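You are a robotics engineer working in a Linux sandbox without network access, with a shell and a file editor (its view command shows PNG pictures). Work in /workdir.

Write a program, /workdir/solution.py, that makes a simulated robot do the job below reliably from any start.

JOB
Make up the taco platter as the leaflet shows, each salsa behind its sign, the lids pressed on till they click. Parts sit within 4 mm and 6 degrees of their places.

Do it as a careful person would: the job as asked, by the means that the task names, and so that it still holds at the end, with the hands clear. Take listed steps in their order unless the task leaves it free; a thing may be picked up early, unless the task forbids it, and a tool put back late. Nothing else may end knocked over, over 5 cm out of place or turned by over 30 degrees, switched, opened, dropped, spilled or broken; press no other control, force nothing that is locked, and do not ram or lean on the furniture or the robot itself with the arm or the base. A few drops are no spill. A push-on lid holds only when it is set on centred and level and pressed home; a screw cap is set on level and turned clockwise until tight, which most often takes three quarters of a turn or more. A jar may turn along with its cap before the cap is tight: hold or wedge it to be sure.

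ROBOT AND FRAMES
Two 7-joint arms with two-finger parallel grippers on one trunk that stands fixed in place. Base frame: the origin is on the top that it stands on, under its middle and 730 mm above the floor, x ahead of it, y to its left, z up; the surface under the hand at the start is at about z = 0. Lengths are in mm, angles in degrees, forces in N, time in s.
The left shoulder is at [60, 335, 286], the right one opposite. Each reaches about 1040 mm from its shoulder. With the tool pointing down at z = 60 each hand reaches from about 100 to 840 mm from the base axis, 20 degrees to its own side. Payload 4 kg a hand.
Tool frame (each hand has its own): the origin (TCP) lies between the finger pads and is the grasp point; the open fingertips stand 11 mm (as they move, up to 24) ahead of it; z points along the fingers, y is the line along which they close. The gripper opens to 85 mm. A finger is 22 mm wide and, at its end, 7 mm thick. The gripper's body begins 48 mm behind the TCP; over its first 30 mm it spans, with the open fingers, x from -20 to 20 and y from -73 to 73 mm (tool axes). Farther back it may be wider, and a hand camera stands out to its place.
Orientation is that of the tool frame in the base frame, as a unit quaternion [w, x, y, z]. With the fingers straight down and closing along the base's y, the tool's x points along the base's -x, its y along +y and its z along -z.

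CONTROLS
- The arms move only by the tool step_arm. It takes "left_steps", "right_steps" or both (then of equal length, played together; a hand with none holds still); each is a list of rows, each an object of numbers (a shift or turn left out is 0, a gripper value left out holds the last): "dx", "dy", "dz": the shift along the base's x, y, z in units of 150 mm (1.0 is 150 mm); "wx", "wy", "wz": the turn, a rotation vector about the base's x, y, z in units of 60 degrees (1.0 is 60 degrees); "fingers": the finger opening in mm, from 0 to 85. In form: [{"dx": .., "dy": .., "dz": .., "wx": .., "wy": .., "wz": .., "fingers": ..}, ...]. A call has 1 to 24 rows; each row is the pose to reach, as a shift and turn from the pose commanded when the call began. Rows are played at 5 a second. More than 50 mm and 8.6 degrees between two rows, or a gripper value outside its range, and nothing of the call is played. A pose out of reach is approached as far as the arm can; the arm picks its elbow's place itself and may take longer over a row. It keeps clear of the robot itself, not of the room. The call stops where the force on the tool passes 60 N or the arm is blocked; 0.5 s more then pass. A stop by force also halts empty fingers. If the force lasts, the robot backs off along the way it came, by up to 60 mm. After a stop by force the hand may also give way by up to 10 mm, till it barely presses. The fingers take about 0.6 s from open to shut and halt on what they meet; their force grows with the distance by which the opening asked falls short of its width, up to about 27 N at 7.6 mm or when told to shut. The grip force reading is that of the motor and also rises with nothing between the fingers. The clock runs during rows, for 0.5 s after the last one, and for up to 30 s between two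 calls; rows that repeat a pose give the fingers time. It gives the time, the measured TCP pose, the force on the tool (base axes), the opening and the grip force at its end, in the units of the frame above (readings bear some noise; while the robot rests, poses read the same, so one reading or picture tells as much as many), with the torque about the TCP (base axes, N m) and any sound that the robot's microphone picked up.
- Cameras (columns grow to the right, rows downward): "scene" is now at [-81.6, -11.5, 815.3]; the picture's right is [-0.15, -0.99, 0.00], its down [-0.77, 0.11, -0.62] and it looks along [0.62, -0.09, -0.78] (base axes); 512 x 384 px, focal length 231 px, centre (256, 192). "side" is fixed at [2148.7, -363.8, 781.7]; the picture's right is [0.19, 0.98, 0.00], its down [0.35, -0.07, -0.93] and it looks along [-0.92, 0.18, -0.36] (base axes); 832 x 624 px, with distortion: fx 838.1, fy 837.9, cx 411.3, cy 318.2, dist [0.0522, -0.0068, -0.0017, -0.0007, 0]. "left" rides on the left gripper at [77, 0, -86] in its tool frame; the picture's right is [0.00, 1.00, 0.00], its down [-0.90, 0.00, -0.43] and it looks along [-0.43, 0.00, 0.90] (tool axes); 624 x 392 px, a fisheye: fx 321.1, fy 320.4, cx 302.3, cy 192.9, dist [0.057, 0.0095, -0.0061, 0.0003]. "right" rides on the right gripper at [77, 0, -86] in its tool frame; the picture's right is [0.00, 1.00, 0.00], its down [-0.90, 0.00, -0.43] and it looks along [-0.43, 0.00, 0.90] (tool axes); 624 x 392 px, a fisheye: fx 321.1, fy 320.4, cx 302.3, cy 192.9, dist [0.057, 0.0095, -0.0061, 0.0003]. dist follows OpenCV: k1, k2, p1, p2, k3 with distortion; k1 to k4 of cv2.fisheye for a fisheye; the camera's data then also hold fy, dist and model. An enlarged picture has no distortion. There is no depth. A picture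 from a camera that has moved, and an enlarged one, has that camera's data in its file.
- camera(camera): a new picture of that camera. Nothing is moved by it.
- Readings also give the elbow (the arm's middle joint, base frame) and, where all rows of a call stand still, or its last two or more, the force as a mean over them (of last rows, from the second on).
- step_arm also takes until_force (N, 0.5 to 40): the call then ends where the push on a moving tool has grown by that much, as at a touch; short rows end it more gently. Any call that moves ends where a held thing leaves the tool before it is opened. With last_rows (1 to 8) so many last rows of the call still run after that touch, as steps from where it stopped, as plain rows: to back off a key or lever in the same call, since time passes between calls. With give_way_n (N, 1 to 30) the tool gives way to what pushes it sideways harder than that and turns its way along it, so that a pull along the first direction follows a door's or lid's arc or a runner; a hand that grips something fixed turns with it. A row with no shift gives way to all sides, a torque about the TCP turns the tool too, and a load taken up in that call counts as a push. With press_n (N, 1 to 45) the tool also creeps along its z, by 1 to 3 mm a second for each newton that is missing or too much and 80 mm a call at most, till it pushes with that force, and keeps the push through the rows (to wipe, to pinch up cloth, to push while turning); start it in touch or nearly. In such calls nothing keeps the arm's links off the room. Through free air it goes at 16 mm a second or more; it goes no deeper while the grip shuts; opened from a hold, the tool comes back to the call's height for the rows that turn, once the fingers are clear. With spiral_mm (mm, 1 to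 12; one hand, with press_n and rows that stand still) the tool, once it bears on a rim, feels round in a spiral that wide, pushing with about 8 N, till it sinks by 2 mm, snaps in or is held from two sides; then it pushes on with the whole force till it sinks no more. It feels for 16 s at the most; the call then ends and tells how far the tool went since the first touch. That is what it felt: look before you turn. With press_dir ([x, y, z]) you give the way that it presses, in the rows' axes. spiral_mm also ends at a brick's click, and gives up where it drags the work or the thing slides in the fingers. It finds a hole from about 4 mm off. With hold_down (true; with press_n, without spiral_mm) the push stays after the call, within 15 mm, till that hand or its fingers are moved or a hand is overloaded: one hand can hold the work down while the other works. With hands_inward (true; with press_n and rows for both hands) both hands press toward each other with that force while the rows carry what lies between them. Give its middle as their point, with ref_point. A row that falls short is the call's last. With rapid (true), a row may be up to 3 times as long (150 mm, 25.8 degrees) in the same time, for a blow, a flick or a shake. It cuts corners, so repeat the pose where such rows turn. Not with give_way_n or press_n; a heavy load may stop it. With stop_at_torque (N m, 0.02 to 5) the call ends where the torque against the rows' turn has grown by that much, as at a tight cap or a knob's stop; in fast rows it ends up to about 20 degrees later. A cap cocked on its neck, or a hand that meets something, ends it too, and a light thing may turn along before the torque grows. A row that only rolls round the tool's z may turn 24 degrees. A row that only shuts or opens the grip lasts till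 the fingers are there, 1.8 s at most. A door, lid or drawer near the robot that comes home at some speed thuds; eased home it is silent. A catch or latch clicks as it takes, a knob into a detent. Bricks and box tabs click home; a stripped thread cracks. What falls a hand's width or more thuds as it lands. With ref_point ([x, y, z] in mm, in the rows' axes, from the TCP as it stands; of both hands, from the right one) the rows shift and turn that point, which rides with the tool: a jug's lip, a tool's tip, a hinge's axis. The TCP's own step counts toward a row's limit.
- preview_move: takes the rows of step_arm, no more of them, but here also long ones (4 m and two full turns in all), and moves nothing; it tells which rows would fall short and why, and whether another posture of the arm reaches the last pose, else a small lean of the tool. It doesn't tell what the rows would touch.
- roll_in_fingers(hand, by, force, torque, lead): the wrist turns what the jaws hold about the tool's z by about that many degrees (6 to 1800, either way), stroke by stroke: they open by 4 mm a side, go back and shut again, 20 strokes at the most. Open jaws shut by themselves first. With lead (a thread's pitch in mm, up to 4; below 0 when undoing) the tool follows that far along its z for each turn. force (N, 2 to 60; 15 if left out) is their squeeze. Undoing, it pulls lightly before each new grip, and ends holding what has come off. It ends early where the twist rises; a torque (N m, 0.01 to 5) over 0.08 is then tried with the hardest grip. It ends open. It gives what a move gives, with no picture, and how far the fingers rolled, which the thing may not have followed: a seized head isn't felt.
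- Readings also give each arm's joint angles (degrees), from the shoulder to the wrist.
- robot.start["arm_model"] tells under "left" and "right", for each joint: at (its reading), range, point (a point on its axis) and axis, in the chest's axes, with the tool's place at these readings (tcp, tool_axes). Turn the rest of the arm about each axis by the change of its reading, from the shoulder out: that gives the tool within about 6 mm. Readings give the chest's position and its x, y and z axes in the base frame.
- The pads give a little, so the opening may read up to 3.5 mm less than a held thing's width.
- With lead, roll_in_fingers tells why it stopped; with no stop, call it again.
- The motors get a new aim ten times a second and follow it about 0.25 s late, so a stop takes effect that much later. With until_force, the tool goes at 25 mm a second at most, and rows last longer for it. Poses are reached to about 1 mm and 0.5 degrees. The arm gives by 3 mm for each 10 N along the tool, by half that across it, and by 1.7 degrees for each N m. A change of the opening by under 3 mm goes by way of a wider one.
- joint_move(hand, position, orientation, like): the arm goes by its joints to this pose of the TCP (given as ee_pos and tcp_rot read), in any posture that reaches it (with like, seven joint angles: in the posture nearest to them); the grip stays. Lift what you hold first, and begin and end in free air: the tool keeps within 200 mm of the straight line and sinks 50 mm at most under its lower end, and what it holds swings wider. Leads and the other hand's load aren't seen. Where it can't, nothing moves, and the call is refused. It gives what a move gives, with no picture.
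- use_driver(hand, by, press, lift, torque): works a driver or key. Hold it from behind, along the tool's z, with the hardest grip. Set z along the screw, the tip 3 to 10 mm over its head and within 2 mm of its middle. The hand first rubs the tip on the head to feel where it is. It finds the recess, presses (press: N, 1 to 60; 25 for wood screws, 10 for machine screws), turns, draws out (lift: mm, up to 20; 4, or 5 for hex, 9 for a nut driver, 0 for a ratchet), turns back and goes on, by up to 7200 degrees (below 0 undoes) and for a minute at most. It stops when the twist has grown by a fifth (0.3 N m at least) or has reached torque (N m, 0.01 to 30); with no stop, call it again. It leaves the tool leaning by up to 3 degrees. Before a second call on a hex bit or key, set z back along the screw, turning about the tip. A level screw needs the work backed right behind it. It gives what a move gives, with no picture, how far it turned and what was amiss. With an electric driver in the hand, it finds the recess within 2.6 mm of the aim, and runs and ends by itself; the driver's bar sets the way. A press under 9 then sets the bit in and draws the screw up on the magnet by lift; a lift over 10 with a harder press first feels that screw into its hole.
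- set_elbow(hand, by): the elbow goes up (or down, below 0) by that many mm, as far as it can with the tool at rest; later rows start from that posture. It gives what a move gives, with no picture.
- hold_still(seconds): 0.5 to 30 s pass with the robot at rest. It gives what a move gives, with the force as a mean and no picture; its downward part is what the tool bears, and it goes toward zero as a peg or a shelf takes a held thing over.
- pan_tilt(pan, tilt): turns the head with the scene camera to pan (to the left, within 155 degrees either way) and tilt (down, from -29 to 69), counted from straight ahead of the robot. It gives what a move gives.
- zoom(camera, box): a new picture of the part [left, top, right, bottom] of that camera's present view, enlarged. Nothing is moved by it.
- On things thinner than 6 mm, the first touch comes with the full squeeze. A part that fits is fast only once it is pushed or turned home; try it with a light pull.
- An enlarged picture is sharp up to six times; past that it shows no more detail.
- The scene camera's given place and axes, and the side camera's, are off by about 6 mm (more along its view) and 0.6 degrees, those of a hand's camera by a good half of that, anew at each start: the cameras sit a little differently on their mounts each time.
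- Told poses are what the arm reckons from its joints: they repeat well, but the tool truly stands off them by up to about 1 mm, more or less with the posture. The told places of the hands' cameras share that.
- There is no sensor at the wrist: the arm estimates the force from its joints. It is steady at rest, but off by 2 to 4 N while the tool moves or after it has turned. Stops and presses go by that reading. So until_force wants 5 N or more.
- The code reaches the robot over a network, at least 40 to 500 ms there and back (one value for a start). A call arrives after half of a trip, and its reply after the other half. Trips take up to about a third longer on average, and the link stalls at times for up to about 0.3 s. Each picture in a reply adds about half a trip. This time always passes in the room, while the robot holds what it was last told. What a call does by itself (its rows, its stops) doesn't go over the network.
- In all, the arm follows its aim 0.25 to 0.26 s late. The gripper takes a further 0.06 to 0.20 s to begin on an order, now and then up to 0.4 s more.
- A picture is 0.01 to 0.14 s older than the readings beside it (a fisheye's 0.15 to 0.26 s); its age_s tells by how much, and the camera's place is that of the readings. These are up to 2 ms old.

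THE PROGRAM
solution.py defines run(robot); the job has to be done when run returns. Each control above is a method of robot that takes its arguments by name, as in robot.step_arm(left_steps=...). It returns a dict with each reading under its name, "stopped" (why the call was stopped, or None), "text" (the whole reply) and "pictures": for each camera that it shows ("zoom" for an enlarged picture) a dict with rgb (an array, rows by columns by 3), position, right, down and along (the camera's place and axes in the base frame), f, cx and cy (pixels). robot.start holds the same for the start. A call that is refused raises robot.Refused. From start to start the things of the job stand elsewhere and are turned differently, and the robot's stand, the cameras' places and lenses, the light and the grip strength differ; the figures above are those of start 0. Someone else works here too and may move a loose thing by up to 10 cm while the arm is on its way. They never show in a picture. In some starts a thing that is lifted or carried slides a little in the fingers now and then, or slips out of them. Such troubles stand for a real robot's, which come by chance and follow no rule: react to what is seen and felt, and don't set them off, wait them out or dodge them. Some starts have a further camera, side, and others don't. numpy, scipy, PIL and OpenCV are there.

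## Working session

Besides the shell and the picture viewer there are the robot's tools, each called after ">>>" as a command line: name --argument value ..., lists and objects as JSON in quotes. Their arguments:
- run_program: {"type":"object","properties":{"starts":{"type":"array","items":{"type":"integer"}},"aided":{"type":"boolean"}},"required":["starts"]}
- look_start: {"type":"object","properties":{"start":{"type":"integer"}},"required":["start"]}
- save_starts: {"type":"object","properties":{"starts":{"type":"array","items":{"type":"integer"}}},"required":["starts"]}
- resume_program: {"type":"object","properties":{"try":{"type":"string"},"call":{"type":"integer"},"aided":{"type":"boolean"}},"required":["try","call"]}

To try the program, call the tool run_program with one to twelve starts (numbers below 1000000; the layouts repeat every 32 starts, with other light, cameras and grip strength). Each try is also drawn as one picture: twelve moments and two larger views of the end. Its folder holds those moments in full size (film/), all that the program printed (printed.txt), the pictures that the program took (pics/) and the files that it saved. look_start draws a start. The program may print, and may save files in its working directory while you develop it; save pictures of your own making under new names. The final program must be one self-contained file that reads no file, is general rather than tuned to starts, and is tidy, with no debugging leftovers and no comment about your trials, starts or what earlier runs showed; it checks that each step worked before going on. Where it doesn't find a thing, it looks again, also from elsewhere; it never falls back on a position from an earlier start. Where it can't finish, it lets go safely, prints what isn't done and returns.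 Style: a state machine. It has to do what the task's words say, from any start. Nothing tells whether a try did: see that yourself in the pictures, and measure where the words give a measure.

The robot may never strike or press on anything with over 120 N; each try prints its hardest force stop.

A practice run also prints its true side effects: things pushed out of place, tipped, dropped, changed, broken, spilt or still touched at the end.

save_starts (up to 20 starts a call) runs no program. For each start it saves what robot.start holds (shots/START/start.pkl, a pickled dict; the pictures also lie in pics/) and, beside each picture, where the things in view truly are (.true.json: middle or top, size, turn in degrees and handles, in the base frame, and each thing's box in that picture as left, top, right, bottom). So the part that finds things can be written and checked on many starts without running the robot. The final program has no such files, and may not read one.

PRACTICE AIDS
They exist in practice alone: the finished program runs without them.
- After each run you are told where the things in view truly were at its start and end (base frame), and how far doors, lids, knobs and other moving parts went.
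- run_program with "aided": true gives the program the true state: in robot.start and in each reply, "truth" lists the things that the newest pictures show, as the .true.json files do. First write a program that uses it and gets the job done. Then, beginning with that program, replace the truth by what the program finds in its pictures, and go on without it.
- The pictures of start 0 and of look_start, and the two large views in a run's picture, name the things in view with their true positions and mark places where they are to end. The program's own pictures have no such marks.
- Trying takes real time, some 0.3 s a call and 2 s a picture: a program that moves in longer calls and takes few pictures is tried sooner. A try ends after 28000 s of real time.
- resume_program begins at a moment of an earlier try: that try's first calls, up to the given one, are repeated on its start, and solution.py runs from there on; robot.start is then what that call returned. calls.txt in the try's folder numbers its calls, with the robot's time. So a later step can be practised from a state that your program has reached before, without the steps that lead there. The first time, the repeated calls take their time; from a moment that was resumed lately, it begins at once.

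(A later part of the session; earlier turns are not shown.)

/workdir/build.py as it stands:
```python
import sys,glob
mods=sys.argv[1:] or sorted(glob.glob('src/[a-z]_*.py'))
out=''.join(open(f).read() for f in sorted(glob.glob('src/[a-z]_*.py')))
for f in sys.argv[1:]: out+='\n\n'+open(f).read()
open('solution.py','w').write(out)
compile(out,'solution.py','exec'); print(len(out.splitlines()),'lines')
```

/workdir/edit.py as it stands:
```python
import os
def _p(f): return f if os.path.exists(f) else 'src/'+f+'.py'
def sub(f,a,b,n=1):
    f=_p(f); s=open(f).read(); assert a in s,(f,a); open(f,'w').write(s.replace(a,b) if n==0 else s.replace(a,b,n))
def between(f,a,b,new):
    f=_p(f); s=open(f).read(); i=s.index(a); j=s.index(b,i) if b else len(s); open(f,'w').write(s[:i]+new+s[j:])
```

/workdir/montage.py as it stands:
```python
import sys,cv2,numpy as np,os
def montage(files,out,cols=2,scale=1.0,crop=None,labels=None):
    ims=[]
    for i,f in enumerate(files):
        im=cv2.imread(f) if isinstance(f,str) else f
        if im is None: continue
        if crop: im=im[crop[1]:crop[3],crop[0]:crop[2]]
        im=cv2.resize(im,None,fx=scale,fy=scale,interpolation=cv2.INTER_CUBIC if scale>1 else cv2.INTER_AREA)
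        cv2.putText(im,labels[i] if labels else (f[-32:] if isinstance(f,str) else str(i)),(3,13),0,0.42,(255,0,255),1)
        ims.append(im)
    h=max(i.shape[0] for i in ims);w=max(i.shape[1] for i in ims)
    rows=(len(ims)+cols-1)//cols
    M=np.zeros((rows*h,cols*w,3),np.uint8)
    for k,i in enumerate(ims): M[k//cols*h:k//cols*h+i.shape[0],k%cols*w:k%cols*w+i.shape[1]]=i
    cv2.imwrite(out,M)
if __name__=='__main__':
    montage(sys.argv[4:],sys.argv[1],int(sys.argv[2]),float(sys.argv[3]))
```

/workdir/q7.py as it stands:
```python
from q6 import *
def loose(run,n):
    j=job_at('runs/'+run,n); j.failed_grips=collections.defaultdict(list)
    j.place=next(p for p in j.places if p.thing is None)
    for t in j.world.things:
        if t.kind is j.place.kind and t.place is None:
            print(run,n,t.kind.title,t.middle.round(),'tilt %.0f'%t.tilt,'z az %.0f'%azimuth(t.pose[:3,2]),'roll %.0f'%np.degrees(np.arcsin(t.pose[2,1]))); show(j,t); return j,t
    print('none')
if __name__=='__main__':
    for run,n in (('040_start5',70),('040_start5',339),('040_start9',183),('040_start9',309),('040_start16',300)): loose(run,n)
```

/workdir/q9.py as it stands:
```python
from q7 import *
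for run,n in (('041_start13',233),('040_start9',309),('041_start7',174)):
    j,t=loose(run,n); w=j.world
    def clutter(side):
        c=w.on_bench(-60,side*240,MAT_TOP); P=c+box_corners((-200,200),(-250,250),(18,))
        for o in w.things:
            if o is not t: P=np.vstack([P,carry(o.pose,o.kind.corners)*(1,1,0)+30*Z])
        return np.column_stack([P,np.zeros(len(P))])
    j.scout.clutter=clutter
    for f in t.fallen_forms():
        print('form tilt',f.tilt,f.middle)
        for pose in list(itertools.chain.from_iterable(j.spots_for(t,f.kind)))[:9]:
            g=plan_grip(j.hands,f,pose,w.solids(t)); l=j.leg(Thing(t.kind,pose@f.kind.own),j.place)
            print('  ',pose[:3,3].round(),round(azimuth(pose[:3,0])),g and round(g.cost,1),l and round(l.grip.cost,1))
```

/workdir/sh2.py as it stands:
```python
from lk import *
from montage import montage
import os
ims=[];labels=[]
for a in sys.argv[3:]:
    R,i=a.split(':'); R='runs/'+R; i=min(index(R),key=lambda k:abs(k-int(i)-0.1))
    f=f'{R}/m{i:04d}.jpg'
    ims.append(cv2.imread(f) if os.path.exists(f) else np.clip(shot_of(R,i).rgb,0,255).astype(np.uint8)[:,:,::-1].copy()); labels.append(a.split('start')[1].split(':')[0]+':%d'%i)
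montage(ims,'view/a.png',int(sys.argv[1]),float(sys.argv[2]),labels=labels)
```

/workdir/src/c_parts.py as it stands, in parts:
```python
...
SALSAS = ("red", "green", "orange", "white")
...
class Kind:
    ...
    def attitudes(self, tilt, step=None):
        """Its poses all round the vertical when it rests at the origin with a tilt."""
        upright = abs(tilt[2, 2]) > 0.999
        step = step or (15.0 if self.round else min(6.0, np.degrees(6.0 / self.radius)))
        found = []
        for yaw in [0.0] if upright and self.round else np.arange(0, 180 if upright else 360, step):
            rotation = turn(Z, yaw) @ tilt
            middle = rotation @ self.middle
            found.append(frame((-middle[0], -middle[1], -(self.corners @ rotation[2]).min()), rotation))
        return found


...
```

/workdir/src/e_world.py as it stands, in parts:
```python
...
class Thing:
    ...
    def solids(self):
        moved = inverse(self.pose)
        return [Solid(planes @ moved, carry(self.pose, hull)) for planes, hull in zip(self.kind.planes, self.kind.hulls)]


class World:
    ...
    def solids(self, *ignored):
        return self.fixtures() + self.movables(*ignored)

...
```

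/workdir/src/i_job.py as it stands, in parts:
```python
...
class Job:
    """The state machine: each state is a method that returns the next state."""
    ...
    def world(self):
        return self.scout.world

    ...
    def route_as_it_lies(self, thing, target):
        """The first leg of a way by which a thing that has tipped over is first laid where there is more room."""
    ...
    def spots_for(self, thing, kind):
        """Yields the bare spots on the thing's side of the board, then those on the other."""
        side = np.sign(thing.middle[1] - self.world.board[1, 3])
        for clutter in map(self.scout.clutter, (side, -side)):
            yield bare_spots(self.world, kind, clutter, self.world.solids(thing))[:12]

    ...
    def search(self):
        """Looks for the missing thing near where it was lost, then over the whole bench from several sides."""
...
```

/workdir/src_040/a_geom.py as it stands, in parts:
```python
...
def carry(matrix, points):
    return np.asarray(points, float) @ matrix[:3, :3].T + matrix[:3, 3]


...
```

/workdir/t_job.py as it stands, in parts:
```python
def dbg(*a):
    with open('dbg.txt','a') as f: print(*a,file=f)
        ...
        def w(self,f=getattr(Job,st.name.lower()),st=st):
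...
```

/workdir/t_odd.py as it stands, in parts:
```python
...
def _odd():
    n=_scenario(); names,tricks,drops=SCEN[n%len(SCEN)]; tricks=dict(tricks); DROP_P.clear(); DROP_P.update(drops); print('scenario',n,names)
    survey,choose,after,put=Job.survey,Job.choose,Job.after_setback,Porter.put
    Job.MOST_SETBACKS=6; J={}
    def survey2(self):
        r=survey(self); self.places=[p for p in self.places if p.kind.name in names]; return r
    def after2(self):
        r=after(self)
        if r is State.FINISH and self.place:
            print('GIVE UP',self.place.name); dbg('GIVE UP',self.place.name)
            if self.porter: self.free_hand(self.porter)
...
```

```bash
cd /workdir && python - <<'EOF'
from edit import *
sub('c_parts','np.arange(0, 180 if upright else 360, step)','np.arange(0, self.period if upright else 360, step)')
sub('i_job','self.world.solids(thing))[:12]','self.world.solids(thing))[:16]')
sub('q9.py',"        for o in w.things:\n","        P=np.vstack([P,carry(w.board,[(x,y,2) for x in range(-110,111,10) for y in range(-170,171,10)])])\n        for o in w.things:\n")
sub('q9.py',"[:9]","[:12]")
sub('q9.py',"(('041_start13',233),","(('041_start13',233),('040_start5',339),")
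EOF
python build.py harness.py t_job.py; python q9.py
```

```text
2531 lines
ck 233
041_start13 233 green sign [745. -85.  36.] tilt 107 z az -175 roll -2
 no leg cpu 1.2
form tilt 16.737462170520267 [745.33 -84.56  35.76]
   [ 470. -264.   12.] 0 7.6 11.2
   [ 470. -264.   12.] 90 4.1 11.7
   [ 470. -264.   12.] 135 3.9 11.6
   [ 470. -264.   12.] 180 3.6 11.3
   [ 470. -264.   12.] -90 4.0 11.7
   [ 470. -264.   12.] -45 4.3 11.5
   [ 470. -284.   12.] 45 5.0 11.4
   [ 470. -284.   12.] -135 3.8 11.5
   [ 530. -345.   12.] 0 7.5 11.2
   [ 530. -345.   12.] 90 4.1 11.7
   [ 530. -345.   12.] 135 3.8 11.5
   [ 530. -345.   12.] 180 3.6 11.3
ck 339
040_start5 339 orange sign [669. 279.  15.] tilt 90 z az -0 roll -2
 no leg cpu 0.6
form tilt 1.714200724309584 [669.44 278.73  15.35]
   [ 479. -258.   12.] 0 None 7.7
   [ 479. -258.   12.] -180 None 8.0
   [ 479. -258.   12.] 90 10.9 8.2
   [ 479. -258.   12.] -90 None 8.3
   [ 480. -378.   12.] 45 None 8.0
   [ 480. -378.   12.] 135 None 8.2
   [ 480. -378.   12.] -135 None 8.3
   [ 480. -378.   12.] -45 None 7.9
   [ 440. -398.   12.] 0 None 7.7
   [ 440. -398.   12.] 90 None 8.3
   [ 440. -398.   12.] -180 None 8.0
   [ 440. -398.   12.] -90 None 8.2
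ck 309
040_start9 309 white sign [743. 498.   9.] tilt 91 z az 180 roll -1
 no leg cpu 0.4
form tilt 0.881438568547959 [743.13 498.06   8.78]
   [ 421. -264.   12.] 0 None 6.8
   [ 421. -264.   12.] 90 None 7.1
   [ 421. -264.   12.] 135 None 7.2
   [ 421. -264.   12.] 180 None 6.9
   [ 421. -264.   12.] -90 None 7.2
   [ 421. -264.   12.] -45 None 6.9
   [ 441. -264.   12.] 45 None 6.8
   [ 441. -264.   12.] -135 None 7.1
   [ 480. -344.   12.] 0 None 6.6
   [ 480. -344.   12.] 90 None 7.1
   [ 480. -344.   12.] 135 None 7.1
   [ 480. -344.   12.] 180 None 6.9
ck 174
041_start7 174 white sign [643. 153.  11.] tilt 90 z az 91 roll -0
 leg left cost 20.6 gap 9.0 tool lean 15 H w50 (5 l21 tw-83/86 lean 63) cpu 1.2
form tilt 0.39366579200199253 [642.92 153.43  10.8 ]
   [ 521. -314.   12.] 90 18.6 9.0
   [ 521. -314.   12.] -90 18.6 9.0
   [700. 306.  12.] 45 10.4 10.0
   [700. 306.  12.] -135 10.2 10.1
   [580. 326.  12.] 45 10.4 10.0
   [580. 326.  12.] 135 10.2 10.0
   [580. 326.  12.] -135 10.2 10.0
   [580. 326.  12.] -45 10.3 10.0
   [600. 326.  12.] 90 10.5 10.3
   [600. 326.  12.] -90 10.5 10.3
   [700. 326.  12.] 0 10.1 9.8
   [700. 326.  12.] 90 10.5 10.3
```

```bash
cd /workdir && python - <<'EOF'
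from edit import *
between('t_odd.py','SCEN=[','DROPS=2','''ALL=('rack','rail','taco','lime','cup','lid','sign')
SCEN=[(('sign',),{c+' sign':'lies' for c in SALSAS},dict(sign=0.85)),
      (ALL,{},{}),(ALL,{},{}),(ALL,{},{}),(ALL,{},{}),
      (('sign',),{c+' sign':'lies' for c in SALSAS},dict(sign=0.85))]
''')
sub('t_odd.py',"    Job.survey,Job.choose,","""    direct=Job.direct_route
    def direct2(self,thing,target):
        if thing.tilt>25 and tricks.get(self.place.name)=='lies':
            del tricks[self.place.name]; po=self.route_as_it_lies(thing,target); dbg('  AS IT LIES',po is not None); print('as it lies',po is not None)
            if po: return po
        return direct(self,thing,target)
    Job.direct_route=direct2
    Job.survey,Job.choose,""")
EOF
rm -rf scen; python build.py harness.py t_drop.py t_job.py t_odd.py
```

```text
2621 lines
```

>>> run_program --starts '[146,147,149,150,151,152]' --aided true

```text
start 146: the program ran to its end; ended at 968 s after 536 calls; force stops 0; side effects: tp sign1 on the floor; picture: runs/042_start146/film.png
truly, at the start (base frame, mm): serving board middle [615.0, -25.0, 28.0], turned 90.0 degrees; steel taco rack middle [366.0, -381.0, 27.0], turned -96.0 degrees; black salsa rail middle [430.0, -25.0, 19.0], turned 90.0 degrees; beef taco middle [655.0, -425.0, 38.0], turned 90.0 degrees; beef taco middle [655.0, -345.0, 38.0], turned 90.0 degrees; beef taco middle [655.0, -265.0, 38.0], turned 90.0 degrees; lime half middle [519.0, -329.0, 24.0], turned -116.0 degrees; lime half middle [604.0, -524.0, 12.0], turned 38.0 degrees; red salsa cup middle [350.0, 277.0, 21.0], turned 106.0 degrees; red salsa sign middle [600.0, 390.0, 34.0], turned 90.0 degrees; green salsa cup middle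 [721.0, 194.0, 33.0], turned 123.0 degrees; green salsa sign middle [450.0, 390.0, 34.0], turned 90.0 degrees; orange salsa cup middle [399.0, 483.0, 24.0], turned 178.0 degrees; orange salsa sign middle [675.0, 390.0, 34.0], turned 90.0 degrees; white salsa cup middle [725.0, 307.0, 33.0], turned 45.0 degrees; white salsa sign middle [525.0, 390.0, 34.0], turned 90.0 degrees
truly, at the end (base frame, mm): serving board middle [615.0, -25.0, 28.0], turned 90.0 degrees; steel taco rack middle [366.0, -381.0, 27.0], turned -96.0 degrees; black salsa rail middle [430.0, -25.0, 19.0], turned 90.0 degrees; beef taco middle [655.0, -425.0, 38.0], turned 90.0 degrees; beef taco middle [655.0, -345.0, 38.0], turned 90.0 degrees; beef taco middle [655.0, -265.0, 38.0], turned 90.0 degrees; lime half middle [519.0, -329.0, 24.0], turned -116.0 degrees; lime half middle [604.0, -524.0, 12.0], turned 38.0 degrees; red salsa cup middle [350.0, 277.0, 21.0], turned 106.0 degrees; red salsa sign middle [631.0, 324.0, 14.0], turned 91.0 degrees; green salsa cup middle [721.0, 194.0, 33.0], turned 123.0 degrees; green salsa sign middle [1360.0, 363.0, -728.0], turned 174.0 degrees; orange salsa cup middle [399.0, 483.0, 24.0], turned 178.0 degrees; orange salsa sign middle [699.0, 391.0, 20.0], turned 90.0 degrees; white salsa cup middle [725.0, 307.0, 33.0], turned 45.0 degrees; white salsa sign middle [715.0, 86.0, 50.0], turned -90.0 degrees
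scenario 5 ('sign',)
red sign @ 80: Setback in PUT: TEST DROP.
as it lies True
red sign @ 123: Setback in TAKE: the red sign is not in the grip.
red sign @ 139: Setback in TAKE: the red sign is not between the fingers.
red sign @ 151: Setback in TAKE: the fingers met something at the red sign.
red sign @ 163: Setback in TAKE: the fingers met something at the red sign.
red sign @ 177: Setback in TAKE: the fingers met something at the red sign.
red sign @ 191: Setback in TAKE: the fingers met something at the red sign.
GIVE UP red sign
The green sign is off its place and is set anew.
green sign @ 232: Setback in TAKE: TEST DROP.
green sign @ 243: Setback in APPROACH: the green sign is not seen where it was.
green sign @ 257: Setback in TAKE: TEST DROP.
green sign @ 278: Setback in SEARCH: the green sign is not in sight.
green sign @ 296: Setback in SEARCH: the green sign is not in sight.
green sign @ 312: Setback in SEARCH: the green sign is not in sight.
GIVE UP green sign
orange sign @ 326: Setback in TAKE: TEST DROP.
orange sign @ 343: Setback in TAKE: TEST DROP.
as it lies True
orange sign @ 363: Setback in TAKE: the orange sign is not in the grip.
orange sign @ 382: Setback in TAKE: the orange sign is not in the grip.
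orange sign @ 399: Setback in TAKE: the orange sign is not in the grip.
orange sign @ 420: Setback in TAKE: the orange sign is not in the grip.
orange sign @ 440: Setback in TAKE: the orange sign is not in the grip.
GIVE UP orange sign
white sign @ 454: Setback in PUT: TEST DROP.
as it lies True
The platter is made up.
t 968 calls 536 cpu 214 real 1234 MB 353

start 147: the program ran to its end; ended at 836 s after 509 calls; force stops 0; side effects: none; picture: runs/042_start147/film.png
truly, at the start (base frame, mm): serving board middle [615.0, -75.0, 28.0], turned 90.0 degrees; steel taco rack middle [405.0, -490.0, 28.0], turned 5.0 degrees; black salsa rail middle [430.0, -75.0, 19.0], turned 90.0 degrees; beef taco middle [655.0, -475.0, 38.0], turned 90.0 degrees; beef taco middle [655.0, -395.0, 38.0], turned 90.0 degrees; beef taco middle [655.0, -315.0, 38.0], turned 90.0 degrees; lime half middle [522.0, -355.0, 24.0], turned -168.0 degrees; lime half middle [621.0, -551.0, 16.0], turned -101.0 degrees; red salsa cup middle [588.0, 440.0, 21.0], turned 29.0 degrees; red salsa sign middle [600.0, 340.0, 34.0], turned 90.0 degrees; green salsa cup middle [690.0, 160.0, 33.0], turned 90.0 degrees; green salsa sign middle [450.0, 340.0, 34.0], turned 90.0 degrees; orange salsa cup middle [396.0, 378.0, 33.0], turned -129.0 degrees; orange salsa sign middle [675.0, 340.0, 34.0], turned 90.0 degrees; white salsa cup middle [705.0, 419.0, 21.0], turned -78.0 degrees; white salsa sign middle [525.0, 340.0, 34.0], turned 90.0 degrees
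truly, at the end (base frame, mm): serving board middle [615.0, -75.0, 28.0], turned 90.0 degrees; steel taco rack middle [567.0, -117.0, 44.0], turned 90.0 degrees; black salsa rail middle [668.0, -75.0, 35.0], turned 90.0 degrees; beef taco middle [567.0, -183.0, 57.0], turned 90.0 degrees; beef taco middle [567.0, -116.0, 57.0], turned 90.0 degrees; beef taco middle [567.0, -50.0, 57.0], turned 90.0 degrees; lime half middle [597.0, 53.0, 40.0], turned -21.0 degrees; lime half middle [535.0, 53.0, 40.0], turned 125.0 degrees; red salsa cup middle [669.0, -185.0, 49.0], turned -91.0 degrees; red salsa sign middle [715.0, -186.0, 50.0], turned 90.0 degrees; green salsa cup middle [669.0, -113.0, 49.0], turned 76.0 degrees; green salsa sign middle [715.0, -112.0, 50.0], turned -90.0 degrees; orange salsa cup middle [667.0, -38.0, 49.0], turned -99.0 degrees; orange salsa sign middle [715.0, -38.0, 50.0], turned 90.0 degrees; white salsa cup middle [668.0, 37.0, 49.0], turned -49.0 degrees; white salsa sign middle [715.0, 36.0, 50.0], turned 90.0 degrees
scenario 3 ('rack', 'rail', 'taco', 'lime', 'cup', 'lid', 'sign')
lime 1 @ 164: Setback in TAKE: the lime is not between the fingers.
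The green sign is off its place and is set anew.
The white sign is off its place and is set anew.
The platter is made up.
t 836 calls 509 cpu 71 real 1130 MB 349

start 149: the program ran to its end; ended at 971 s after 484 calls; force stops 0; side effects: none; picture: runs/042_start149/film.png
truly, at the start (base frame, mm): serving board middle [617.0, -77.0, 28.0], turned 90.0 degrees; steel taco rack middle [370.0, -446.0, 27.0], turned -103.0 degrees; black salsa rail middle [432.0, -78.0, 19.0], turned 90.0 degrees; beef taco middle [657.0, -477.0, 38.0], turned 90.0 degrees; beef taco middle [657.0, -397.0, 38.0], turned 90.0 degrees; beef taco middle [657.0, -317.0, 38.0], turned 90.0 degrees; lime half middle [612.0, -553.0, 16.0], turned -129.0 degrees; lime half middle [544.0, -307.0, 24.0], turned -95.0 degrees; red salsa cup middle [672.0, 438.0, 21.0], turned 123.0 degrees; red salsa sign middle [601.0, 338.0, 34.0], turned 90.0 degrees; green salsa cup middle [691.0, 158.0, 33.0], turned 90.0 degrees; green salsa sign middle [451.0, 337.0, 34.0], turned 90.0 degrees; orange salsa cup middle [338.0, 291.0, 21.0], turned 13.0 degrees; orange salsa sign middle [676.0, 338.0, 34.0], turned 90.0 degrees; white salsa cup middle [702.0, 263.0, 33.0], turned -123.0 degrees; white salsa sign middle [526.0, 337.0, 34.0], turned 90.0 degrees
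truly, at the end (base frame, mm): serving board middle [617.0, -77.0, 28.0], turned 90.0 degrees; steel taco rack middle [568.0, -120.0, 44.0], turned -90.0 degrees; black salsa rail middle [670.0, -77.0, 35.0], turned 90.0 degrees; beef taco middle [569.0, -186.0, 57.0], turned 90.0 degrees; beef taco middle [568.0, -120.0, 57.0], turned 91.0 degrees; beef taco middle [568.0, -53.0, 57.0], turned 90.0 degrees; lime half middle [536.0, 51.0, 40.0], turned -79.0 degrees; lime half middle [599.0, 51.0, 40.0], turned -64.0 degrees; red salsa cup middle [669.0, -188.0, 49.0], turned 3.0 degrees; red salsa sign middle [715.0, -189.0, 50.0], turned 90.0 degrees; green salsa cup middle [670.0, -115.0, 49.0], turned 75.0 degrees; green salsa sign middle [716.0, -114.0, 50.0], turned -90.0 degrees; orange salsa cup middle [670.0, -40.0, 49.0], turned 117.0 degrees; orange salsa sign middle [716.0, -41.0, 50.0], turned 90.0 degrees; white salsa cup middle [669.0, 34.0, 49.0], turned -153.0 degrees; white salsa sign middle [716.0, 34.0, 50.0], turned 90.0 degrees
scenario 2 ('rack', 'rail', 'taco', 'lime', 'cup', 'lid', 'sign')
The green sign is off its place and is set anew.
The orange sign is off its place and is set anew.
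The platter is made up.
t 971 calls 484 cpu 65 real 1204 MB 348

start 150: the program ran to its end; ended at 671 s after 421 calls; force stops 0; side effects: none; picture: runs/042_start150/film.png
truly, at the start (base frame, mm): serving board middle [615.0, 25.0, 28.0], turned 90.0 degrees; steel taco rack middle [343.0, -348.0, 26.0], turned 31.0 degrees; black salsa rail middle [430.0, 25.0, 19.0], turned 90.0 degrees; beef taco middle [655.0, -375.0, 38.0], turned 90.0 degrees; beef taco middle [655.0, -295.0, 38.0], turned 90.0 degrees; beef taco middle [655.0, -215.0, 38.0], turned 90.0 degrees; lime half middle [693.0, -461.0, 12.0], turned -161.0 degrees; lime half middle [522.0, -455.0, 12.0], turned 78.0 degrees; red salsa cup middle [605.0, 260.0, 33.0], turned 90.0 degrees; red salsa sign middle [600.0, 440.0, 34.0], turned 90.0 degrees; green salsa cup middle [690.0, 260.0, 33.0], turned 90.0 degrees; green salsa sign middle [450.0, 440.0, 34.0], turned 90.0 degrees; orange salsa cup middle [349.0, 319.0, 21.0], turned 167.0 degrees; orange salsa sign middle [675.0, 440.0, 34.0], turned 90.0 degrees; white salsa cup middle [524.0, 537.0, 21.0], turned -33.0 degrees; white salsa sign middle [525.0, 440.0, 34.0], turned 90.0 degrees
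truly, at the end (base frame, mm): serving board middle [615.0, 25.0, 28.0], turned 90.0 degrees; steel taco rack middle [343.0, -348.0, 26.0], turned 31.0 degrees; black salsa rail middle [430.0, 25.0, 19.0], turned 90.0 degrees; beef taco middle [655.0, -375.0, 38.0], turned 90.0 degrees; beef taco middle [655.0, -295.0, 38.0], turned 90.0 degrees; beef taco middle [655.0, -215.0, 38.0], turned 90.0 degrees; lime half middle [693.0, -461.0, 12.0], turned -161.0 degrees; lime half middle [522.0, -455.0, 12.0], turned 78.0 degrees; red salsa cup middle [605.0, 260.0, 33.0], turned 90.0 degrees; red salsa sign middle [714.0, -86.0, 50.0], turned -90.0 degrees; green salsa cup middle [693.0, 257.0, 33.0], turned 93.0 degrees; green salsa sign middle [715.0, -11.0, 50.0], turned 90.0 degrees; orange salsa cup middle [349.0, 319.0, 21.0], turned 167.0 degrees; orange salsa sign middle [714.0, 62.0, 50.0], turned 90.0 degrees; white salsa cup middle [524.0, 537.0, 21.0], turned -33.0 degrees; white salsa sign middle [715.0, 137.0, 50.0], turned 90.0 degrees
scenario 0 ('sign',)
red sign @ 51: Setback in PUT: TEST DROP.
as it lies True
red sign @ 92: Setback in PUT: the red sign does not go into its place.
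The red sign is off its place and is set anew.
red sign @ 145: Setback in TAKE: TEST DROP.
The red sign is off its place and is set anew.
green sign @ 217: Setback in TAKE: TEST DROP.
green sign @ 235: Setback in PUT: TEST DROP.
as it lies True
green sign @ 256: Setback in PUT: the left arm was stopped (stopped in row 22 (left hand): the held thing left the tool; the commanded pose is now the measured one).
The green sign is off its place and is set anew.
white sign @ 378: Setback in PUT: TEST DROP.
as it lies False
white sign @ 384: Setback in CHOOSE: no hand can bring the white sign to its place.
The platter is made up.
t 671 calls 421 cpu 91 real 891 MB 346

start 151: the program ran to its end; ended at 792 s after 523 calls; force stops 0; side effects: none; picture: runs/042_start151/film.png
truly, at the start (base frame, mm): serving board middle [665.0, -125.0, 28.0], turned 90.0 degrees; steel taco rack middle [392.0, -466.0, 26.0], turned -150.0 degrees; black salsa rail middle [480.0, -125.0, 19.0], turned 90.0 degrees; beef taco middle [710.0, -613.0, 34.0], turned 153.0 degrees; beef taco middle [705.0, -445.0, 38.0], turned 90.0 degrees; beef taco middle [705.0, -365.0, 38.0], turned 90.0 degrees; lime half middle [577.0, -599.0, 16.0], turned 47.0 degrees; lime half middle [612.0, -524.0, 24.0], turned -88.0 degrees; red salsa cup middle [643.0, 120.0, 33.0], turned 173.0 degrees; red salsa sign middle [650.0, 290.0, 34.0], turned 90.0 degrees; green salsa cup middle [790.0, 352.0, 27.0], turned -48.0 degrees; green salsa sign middle [500.0, 290.0, 34.0], turned 90.0 degrees; orange salsa cup middle [666.0, 384.0, 21.0], turned 67.0 degrees; orange salsa sign middle [725.0, 290.0, 34.0], turned 90.0 degrees; white salsa cup middle [538.0, 376.0, 21.0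], turned 152.0 degrees; white salsa sign middle [575.0, 290.0, 34.0], turned 90.0 degrees
truly, at the end (base frame, mm): serving board middle [665.0, -125.0, 28.0], turned 90.0 degrees; steel taco rack middle [617.0, -167.0, 44.0], turned -90.0 degrees; black salsa rail middle [717.0, -125.0, 35.0], turned 90.0 degrees; beef taco middle [617.0, -233.0, 57.0], turned 90.0 degrees; beef taco middle [617.0, -167.0, 57.0], turned 90.0 degrees; beef taco middle [617.0, -101.0, 57.0], turned 90.0 degrees; lime half middle [585.0, 4.0, 40.0], turned 101.0 degrees; lime half middle [647.0, 4.0, 40.0], turned -43.0 degrees; red salsa cup middle [718.0, -235.0, 49.0], turned 143.0 degrees; red salsa sign middle [765.0, -236.0, 50.0], turned 90.0 degrees; green salsa cup middle [718.0, -163.0, 49.0], turned -139.0 degrees; green salsa sign middle [763.0, -162.0, 50.0], turned -90.0 degrees; orange salsa cup middle [718.0, -88.0, 49.0], turned -52.0 degrees; orange salsa sign middle [765.0, -88.0, 50.0], turned 90.0 degrees; white salsa cup middle [717.0, -14.0, 49.0], turned 62.0 degrees; white salsa sign middle [764.0, -14.0, 50.0], turned 90.0 degrees
scenario 1 ('rack', 'rail', 'taco', 'lime', 'cup', 'lid', 'sign')
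The red sign is off its place and is set anew.
The orange sign is off its place and is set anew.
The platter is made up.
t 792 calls 523 cpu 69 real 1083 MB 352

start 152: the program ran to its end; ended at 866 s after 506 calls; force stops 0; side effects: none; picture: runs/042_start152/film.png
truly, at the start (base frame, mm): serving board middle [665.0, 25.0, 28.0], turned 90.0 degrees; steel taco rack middle [490.0, -344.0, 28.0], turned 90.0 degrees; black salsa rail middle [480.0, 25.0, 19.0], turned 90.0 degrees; beef taco middle [708.0, -464.0, 34.0], turned 148.0 degrees; beef taco middle [705.0, -295.0, 38.0], turned 90.0 degrees; beef taco middle [705.0, -215.0, 38.0], turned 90.0 degrees; lime half middle [596.0, -458.0, 12.0], turned -17.0 degrees; lime half middle [392.0, -341.0, 12.0], turned -72.0 degrees; red salsa cup middle [655.0, 260.0, 33.0], turned 90.0 degrees; red salsa sign middle [650.0, 440.0, 34.0], turned 90.0 degrees; green salsa cup middle [740.0, 260.0, 33.0], turned 90.0 degrees; green salsa sign middle [500.0, 440.0, 34.0], turned 90.0 degrees; orange salsa cup middle [524.0, 535.0, 21.0], turned -132.0 degrees; orange salsa sign middle [725.0, 440.0, 34.0], turned 90.0 degrees; white salsa cup middle [680.0, 539.0, 21.0], turned 158.0 degrees; white salsa sign middle [575.0, 440.0, 34.0], turned 90.0 degrees
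truly, at the end (base frame, mm): serving board middle [665.0, 25.0, 28.0], turned 90.0 degrees; steel taco rack middle [617.0, -17.0, 44.0], turned 90.0 degrees; black salsa rail middle [718.0, 24.0, 35.0], turned 90.0 degrees; beef taco middle [616.0, -83.0, 57.0], turned 90.0 degrees; beef taco middle [617.0, -16.0, 57.0], turned 90.0 degrees; beef taco middle [617.0, 50.0, 57.0], turned 90.0 degrees; lime half middle [584.0, 153.0, 40.0], turned 118.0 degrees; lime half middle [647.0, 153.0, 40.0], turned 62.0 degrees; red salsa cup middle [718.0, -87.0, 49.0], turned 60.0 degrees; red salsa sign middle [765.0, -85.0, 50.0], turned 90.0 degrees; green salsa cup middle [719.0, -13.0, 49.0], turned 60.0 degrees; green salsa sign middle [765.0, -12.0, 50.0], turned 90.0 degrees; orange salsa cup middle [718.0, 61.0, 49.0], turned 123.0 degrees; orange salsa sign middle [765.0, 62.0, 50.0], turned 90.0 degrees; white salsa cup middle [719.0, 135.0, 49.0], turned 84.0 degrees; white salsa sign middle [765.0, 136.0, 50.0], turned 90.0 degrees
scenario 4 ('rack', 'rail', 'taco', 'lime', 'cup', 'lid', 'sign')
taco 2 @ 126: Setback in PUT: the right arm was stopped (stopped in row 7 (right hand): the held thing left the tool; the commanded pose is now the measured one).
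The red sign is off its place and is set anew.
The platter is made up.
t 866 calls 506 cpu 72 real 1109 MB 346
```

```bash
cd /workdir && awk '/SEARCH @ 8[0-9]/,/GIVE UP red/' runs/042_start146/dbg.txt | grep -v -E "^  board|place " | cut -c1-165 | head -75; python sh2.py 4 0.6 042_start146:93 042_start146:112 042_start146:122 042_start146:132 042_start146:139 042_start146:149 042_start146:241 042_start146:249 042_start146:256 042_start146:355 042_start146:362 042_start146:381
```

```text
SEARCH @ 82 t 162
    red sign [682.  41.  30.] 91 | red salsa sign d=[ 0.1  0.5 -0.3] tilt 90.7/90
  AS IT LIES True
CHOOSE @ 87 t 169 red sign cpu 1.7
APPROACH @ 89 t 176
  measure 91 red sign [ 0.6  0.2 -0.2 -0.6 -0.7 -0.1] merit 0.53 | red salsa sign d=[ 0.7  0.6 -0.5] tilt 0.0/90
  measure 94 red sign [-0.2  0.1 -0.3  0.  -0.1 -0. ] merit 0.42 | red salsa sign d=[ 0.5  0.7 -0.9] tilt 0.1/90
TAKE @ 94 t 182
  grip left lean 5.0 cost 1.2 0.0 0.0 9.0 9.0 stopover
  width 50.0 32.5
PUT @ 103 t 196
  load 105 [-0.   0.5 -1.7  0.2  0.2  0.4] sup 0.84 | red salsa sign d=[-0.8  1.  -1.9] tilt 0.2/90
  load 107 [-0.1  0.1  0.1  0.  -0.   0.1] sup 0.83 | red salsa sign d=[-0.5  0.7 -2. ] tilt 0.4/90
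  seated [-0.2  0.5 -2. ] [-1.7 -1.2 -0.4] [-0.2  0.5 -2. ]  True
RELEASE @ 109 t 205
  measure 112 red sign [ 0.8  0.2 -0.3  0.  -0.   0.5] merit 0.51 | red salsa sign d=[ 0.4  0.7 -0.8] tilt 0.0/90
CHOOSE @ 112 t 208 red sign cpu 0.5
APPROACH @ 112 t 208
  measure 114 red sign [-0.6  0.5  0.1 -0.   0.  -0. ] merit 0.54 | red salsa sign d=[-0.3  0.6 -0.7] tilt 0.0/90
  measure 117 red sign [ 0.9 -0.2 -0.1 -0.  -0.   0. ] merit 0.53 | red salsa sign d=[ 0.6  0.3 -0.8] tilt 0.0/90
TAKE @ 117 t 212
  grip left lean 5.0 cost 6.8 0.0 0.0 9.0 7.0 red sign
  width 40.4 0.3
  SETBACK the red sign is not in the grip
RECOVER @ 123 t 223
SEARCH @ 125 t 227
    red sign [621. 235.  11.] 90 | red salsa sign d=[-0.2  0.4 -3.2] tilt 89.9/90
CHOOSE @ 129 t 231 red sign cpu 0.5
APPROACH @ 129 t 231
  measure 131 red sign [ 0.9 -0.1  2.4  0.2  0.1 -0.1] merit 0.43 | red salsa sign d=[ 0.7  0.4 -0.8] tilt 0.0/90
  measure 134 red sign [-0.1  0.2 -0.2 -0.  -0.  -0. ] merit 0.39 | red salsa sign d=[ 0.5  0.6 -0.9] tilt 0.1/90
TAKE @ 134 t 241
  grip left lean -5.0 cost 7.4 0.0 0.0 9.0 7.0 red sign
  width 68.4 0.1
  SETBACK the red sign is not between the fingers
RECOVER @ 139 t 250
SEARCH @ 140 t 252
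    red sign [631. 326.  11.] 90 | red salsa sign d=[ 0.3  0.8 -2.9] tilt 89.6/90
CHOOSE @ 144 t 257 red sign cpu 0.5
APPROACH @ 144 t 257
  measure 146 red sign [ 0.4 -0.7  2.2 -0.3  0.4 -0.1] merit 0.45 | red salsa sign d=[ 0.7  0.1 -0.7] tilt 0.0/90
  measure 149 red sign [ 0.3 -0.  -0.2  0.  -0.   0. ] merit 0.51 | red salsa sign d=[ 0.9  0.1 -0.9] tilt 0.0/90
TAKE @ 149 t 267
  grip left lean 5.0 cost 8.8 0.0 0.0 9.0 7.0 red sign
  width 68.4 0.2
  SETBACK the fingers met something at the red sign
RECOVER @ 151 t 273
SEARCH @ 152 t 275
    red sign [631. 325.  11.] 90 | red salsa sign d=[ 0.1  0.3 -2.8] tilt 90.0/90
CHOOSE @ 156 t 280 red sign cpu 0.5
APPROACH @ 156 t 280
  measure 158 red sign [ 0.5 -0.4  2.   0.2 -0.  -0.2] merit 0.44 | red salsa sign d=[ 0.7 -0.1 -0.8] tilt 0.0/90
  measure 161 red sign [ 0.2  0.2 -0.3 -0.  -0.   0. ] merit 0.36 | red salsa sign d=[ 0.8  0.1 -1. ] tilt 0.1/90
TAKE @ 161 t 290
  grip left lean -5.0 cost 9.4 0.0 0.0 9.0 7.0 red sign
  width 68.4 0.0
  SETBACK the fingers met something at the red sign
RECOVER @ 163 t 295
SEARCH @ 164 t 298
  measure 170 red sign [-0.6  0.4 -0.2  0.1  0.2  1.3] merit 0.51 | red salsa sign d=[ 0.6  0.  -1. ] tilt 89.2/90
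    red sign [632. 325.  13.] 89 | red salsa sign d=[ 0.6  0.  -1. ] tilt 89.2/90
CHOOSE @ 170 t 309 red sign cpu 0.9
APPROACH @ 170 t 309
  measure 172 red sign [ 0.2 -0.2  0.3 -0.1  0.8 -0. ] merit 0.54 | red salsa sign d=[ 0.8 -0.2 -0.7] tilt 0.0/90
  measure 175 red sign [-0.1  0.3 -0.2  0.  -0.  -0.1] merit 0.54 | red salsa sign d=[ 0.7  0.1 -0.9] tilt 0.0/90
TAKE @ 175 t 315
  grip left lean 15.0 cost 10.3 0.0 0.0 9.0 7.0 red sign
  width 68.4 0.7
  SETBACK the fingers met something at the red sign
RECOVER @ 177 t 321
SEARCH @ 178 t 323
  measure 184 red sign [-0.1  0.1 -0.5  0.  -0.6  0.8] merit 0.51 | red salsa sign d=[ 0.5  0.1 -0.8] tilt 89.3/90
    red sign [632. 325.  13.] 89 | red salsa sign d=[ 0.5  0.1 -0.8] tilt 89.3/90
CHOOSE @ 184 t 334 red sign cpu 0.8
APPROACH @ 184 t 334
```

View /workdir/view/a.png

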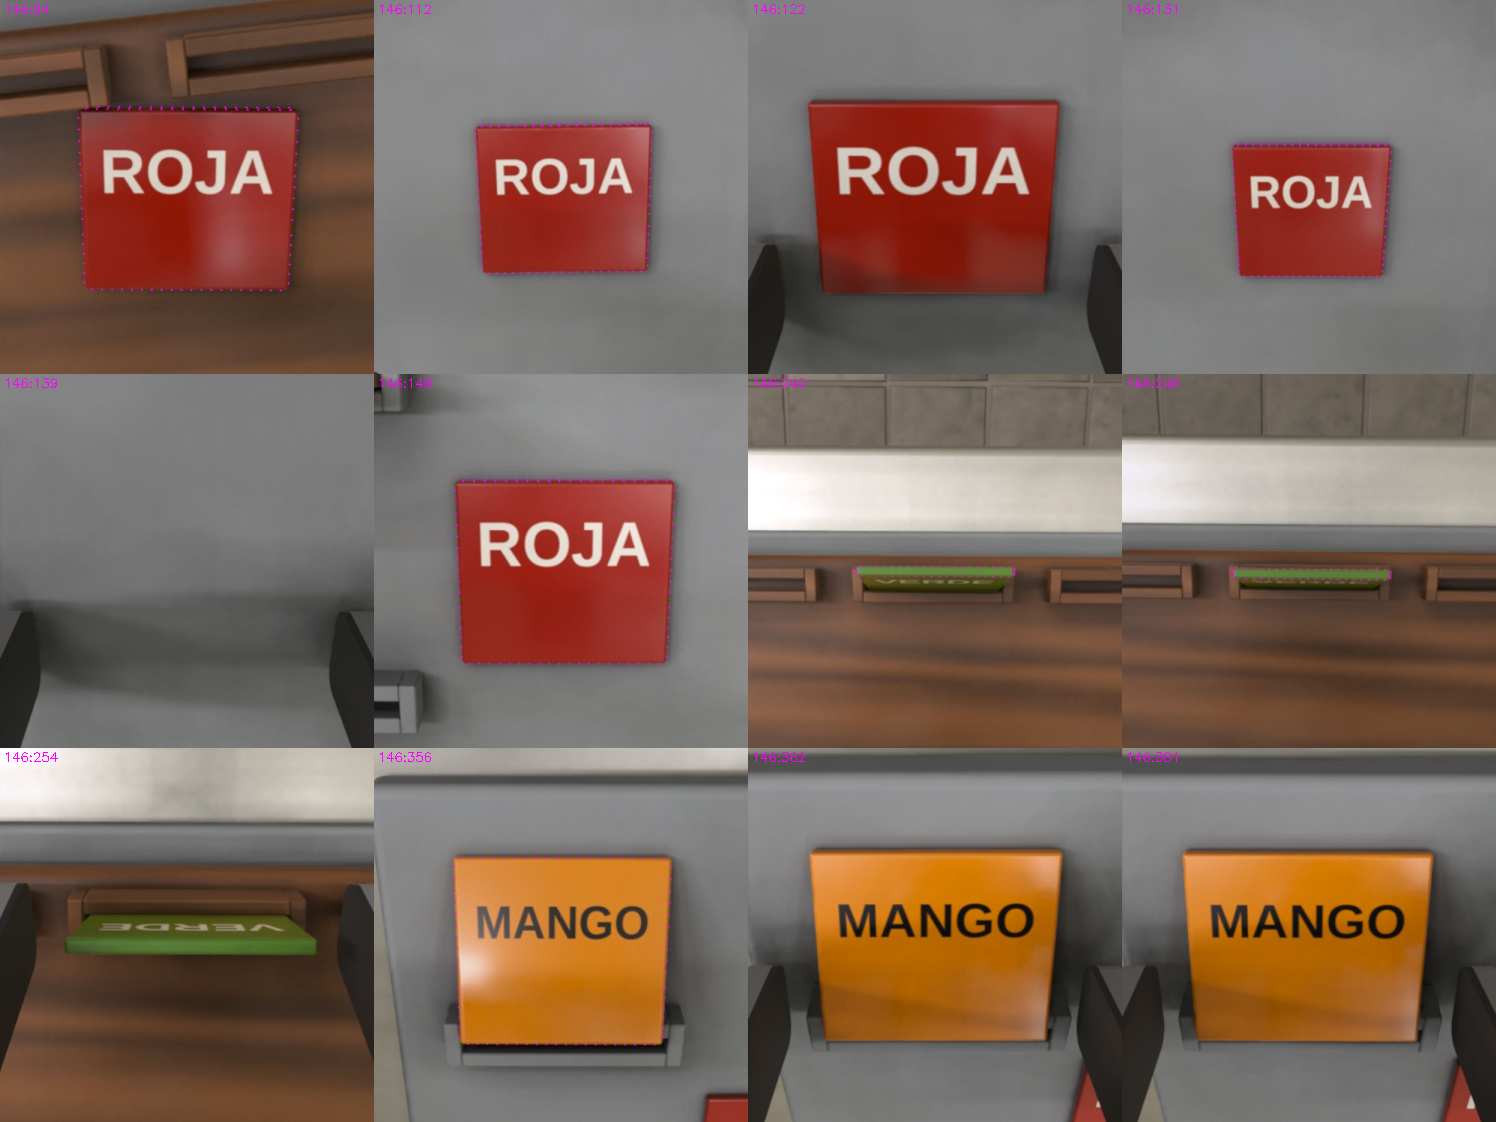

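```bash
cd /workdir && grep -E "^(9[5-9]|10[0-3]|11[89]|12[0-4]|35[7-9]|36[0-3]|25[0-9]) " runs/042_start146/log.txt | sed -E 's/elb \[[^]]*\] j \[[^]]*\]//' | cut -c1-170; awk '/APPROACH @ 35[0-9]/,/GIVE UP orange/' runs/042_start146/dbg.txt | grep -E "grip|measure" | cut -c1-140 | head; python - <<'EOF'
import glob,re
for run in sorted(glob.glob('runs/04[12]_start*')):
    L=open(run+'/log.txt').read().splitlines()
    for i,l in enumerate(L):
        if "'until_force': 7.0" in l and i+1<len(L) and "'until_force': 5.5" in L[i+1]:
            z=lambda l:float(re.search(r'\[([^]]*)\] F',l).group(1).split(',')[2]); w=lambda l:float(re.search(r' w (\S+)',l).group(1))
            k=next((k for k in range(i+2,i+7) if w(L[k])<w(l)-3),None)
            if k: print(run[5:],l.split()[0],'plan %.1f touch %.1f set %.1f closed %.1f w %.1f->%.1f'%(z(l),z(L[i+1]),z(L[k-1]),z(L[k]),w(l),w(L[k])),'stop' if 'stopped' in L[i+1] else 'nostop', re.search(r'F (\[[^]]*\])',L[k]).group(1))
EOF
```

```text
95 183.7 step_arm l 2 {} [663.4, 44.2, 121.4] F [-3.2, -1.8, -0.3] w 68.0 0.0  None []
96 187.5 step_arm l 16 {'until_force': 7.0} [662.7, 43.9, 49.7] F [1.2, 0.3, 0.4] w 68.0 0.1  None []
97 189.5 step_arm l 11 {'until_force': 5.5} [662.7, 44.0, 45.7] F [-1.0, 0.3, 1.5] w 68.0 0.5  stopped in row 7 (left hand): the force on the tool changed by as much as w
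98 190.5 step_arm l 2 {} [663.4, 43.8, 48.5] F [1.8, -0.5, -0.1] w 68.0 0.1  None []
99 191.5 step_arm l 2 {} [663.2, 43.9, 48.2] F [1.9, -0.8, -1.1] w 68.0 0.1  None []
100 192.5 step_arm l 2 {} [663.3, 43.9, 48.2] F [1.0, -0.2, 0.2] w 68.0 0.1  None []
102 193.9 step_arm l 1 {} [663.8, 43.3, 50.5] F [0.7, -1.1, 3.4] w 50.0 32.4  None []
103 196.1 step_arm l 8 {} [663.4, 43.4, 120.9] F [1.9, -0.7, -0.3] w 50.0 32.5  None []
118 213.9 step_arm l 2 {} [602.6, 234.7, 121.0] F [-0.6, -0.2, -0.9] w 68.4 0.1  None []
119 218.3 step_arm l 19 {'until_force': 7.0} [601.2, 235.1, 33.9] F [-0.3, -0.3, 1.0] w 68.4 0.1  None []
120 220.6 step_arm l 11 {'until_force': 5.5} [601.5, 234.8, 29.8] F [-0.6, -0.2, -0.5] w 68.4 0.1  stopped in row 8 (left hand): the force on the tool changed by as much 
121 221.6 step_arm l 2 {} [601.7, 234.9, 32.0] F [0.0, 0.1, -0.7] w 68.4 0.2  None []
123 222.9 step_arm l 1 {} [603.8, 234.5, 37.3] F [1.4, -1.3, 5.9] w 40.4 0.3  None []
124 224.4 step_arm l 1 {} [603.5, 234.5, 37.5] F [1.2, -0.9, -1.5] w 64.3 0.0  None []
250 438.6 step_arm r 3 {} [715.5, -62.3, 122.2] F [0.9, -0.4, -1.6] w 68.0 0.0  None []
252 439.9 step_arm r 2 {} [715.7, -62.4, 122.6] F [1.2, -0.3, -1.5] w 68.0 0.1  None []
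253 442.7 step_arm r 11 {'until_force': 7.0} [715.9, -62.6, 72.7] F [-0.4, -0.7, 0.0] w 68.0 0.1  None []
255 443.9 step_arm r 1 {} [715.8, -62.5, 72.6] F [-0.5, -0.3, -0.3] w 50.0 33.9  None []
256 446.1 step_arm r 8 {} [715.9, -63.0, 141.2] F [-1.5, 0.6, -0.5] w 54.8 0.0  None []
257 447.1 step_arm r 1 {} [715.9, -63.0, 141.1] F [-1.2, 0.5, -0.4] w 40.0 0.1  None ['heard: thud, thud, thud']
258 448.1 step_arm r 1 {} [715.9, -63.0, 141.1] F [-1.2, 0.5, -0.3] w 68.0 0.1  None []
259 449.7 step_arm r 5 {} [716.0, -62.2, 160.0] F [-0.6, 0.2, -0.9] w 68.0 0.0  None []
357 639.9 step_arm l 2 {} [685.5, 391.0, 121.9] F [-1.9, -0.4, -2.7] w 68.0 0.0  None []
358 643.9 step_arm l 17 {'until_force': 7.0} [685.8, 391.2, 44.4] F [2.4, -0.2, 1.9] w 68.0 0.0  None []
359 646.9 step_arm l 12 {'until_force': 5.5} [685.3, 391.0, 32.5] F [-2.0, -0.1, -0.6] w 68.0 0.1  None []
360 647.9 step_arm l 2 {} [685.9, 391.3, 35.5] F [-1.1, -0.8, 0.5] w 68.0 0.0  None []
361 648.9 step_arm l 2 {} [685.6, 391.3, 35.1] F [-1.0, -0.3, 1.6] w 68.0 0.0  None []
363 650.1 step_arm l 1 {} [685.8, 390.1, 35.3] F [-0.8, -2.1, 1.6] w 60.4 38.0  None []
  measure 353 orange sign [ 0.2  0.1  0.2 -0.2  2.4 -0. ] merit 0.54 | orange salsa sign d=[-0.2 -0.  -1. ] tilt 15.7/106
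  measure 356 orange sign [-0.2  0.4 -0.  -0.2  0.2 -0. ] merit 0.54 | orange salsa sign d=[-0.4  0.3 -1. ] tilt 15.9/106
  grip left lean 5.0 cost 4.4 0.0 0.0 9.0 9.0 stopover
  SETBACK the orange sign is not in the grip
  measure 371 orange sign [ 0.2  0.7  0.1 -1.5  1.3 -0.3] merit 0.54 | orange salsa sign d=[-0.2  0.3 -0.8] tilt 16.1/106
  measure 374 orange sign [ 0.1 -0.3 -0.2 -0.4 -0.2 -0. ] merit 0.54 | orange salsa sign d=[-0.1  0.1 -1. ] tilt 15.9/106
  grip left lean 5.0 cost 13.3 0.0 0.0 9.0 7.0 orange sign
  SETBACK the orange sign is not in the grip
  measure 390 orange sign [ 0.4  1.4  0.6 -0.1  0.8  0. ] merit 0.54 | orange salsa sign d=[-0.2  0.6 -0.5] tilt 16.0/106
  measure 393 orange sign [ 0.5 -1.  -0.3 -0.5 -0.7 -0.1] merit 0.54 | orange salsa sign d=[ 0.2 -0.3 -0.9] tilt 15.3/106
041_start13 99 plan 33.6 touch 30.5 set 34.6 closed 34.8 w 68.0->50.0 stop [-0.4, -1.4, -1.2]
041_start13 123 plan 48.4 touch 38.4 set 42.3 closed 43.0 w 68.4->50.0 nostop [0.1, -0.1, 0.0]
041_start13 182 plan 32.6 touch 29.1 set 33.1 closed 33.1 w 68.0->50.0 stop [0.1, 0.2, -1.1]
041_start7 181 plan 34.4 touch 30.8 set 35.1 closed 36.8 w 67.8->40.0 stop [0.2, 0.4, 1.2]
041_start7 201 plan 34.0 touch 31.4 set 35.7 closed 38.2 w 67.8->40.0 stop [0.3, -0.4, -1.0]
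041_start7 238 plan 33.9 touch 29.6 set 33.7 closed 33.7 w 67.8->49.9 stop [-0.6, -0.4, 0.1]
042_start146 96 plan 49.7 touch 45.7 set 48.2 closed 50.5 w 68.0->50.0 stop [0.7, -1.1, 3.4]
042_start146 119 plan 33.9 touch 29.8 set 32.0 closed 37.3 w 68.4->40.4 stop [1.4, -1.3, 5.9]
042_start146 358 plan 44.4 touch 32.5 set 35.1 closed 35.3 w 68.0->60.4 nostop [-0.8, -2.1, 1.6]
042_start146 376 plan 44.4 touch 32.4 set 35.4 closed 35.0 w 68.0->60.4 nostop [0.2, -0.7, -0.1]
042_start146 395 plan 45.9 touch 33.7 set 36.7 closed 36.9 w 68.0->60.4 nostop [0.9, -4.5, 0.0]
042_start146 414 plan 44.0 touch 32.4 set 35.2 closed 35.2 w 68.0->60.4 nostop [1.4, -2.5, 0.3]
042_start146 435 plan 45.7 touch 33.6 set 36.0 closed 36.5 w 68.0->60.4 nostop [0.7, -0.5, -0.1]
042_start146 469 plan 32.6 touch 29.1 set 31.7 closed 33.6 w 68.0->50.0 stop [-3.6, -0.8, 2.6]
042_start146 502 plan 33.4 touch 30.1 set 32.6 closed 34.4 w 68.0->50.0 stop [-0.1, -0.1, 4.1]
042_start150 66 plan 42.9 touch 31.0 set 33.7 closed 33.8 w 67.8->49.6 nostop [0.6, 0.3, -0.5]
042_start150 109 plan 43.7 touch 32.0 set 34.3 closed 35.1 w 68.5->49.9 nostop [-1.7, -3.3, 1.7]
042_start150 250 plan 33.5 touch 28.8 set 31.7 closed 33.1 w 67.8->49.9 stop [-0.6, 0.9, 3.8]
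042_start150 273 plan 34.5 touch 30.6 set 33.3 closed 34.6 w 67.8->49.9 stop [3.1, -0.1, 3.1]
```

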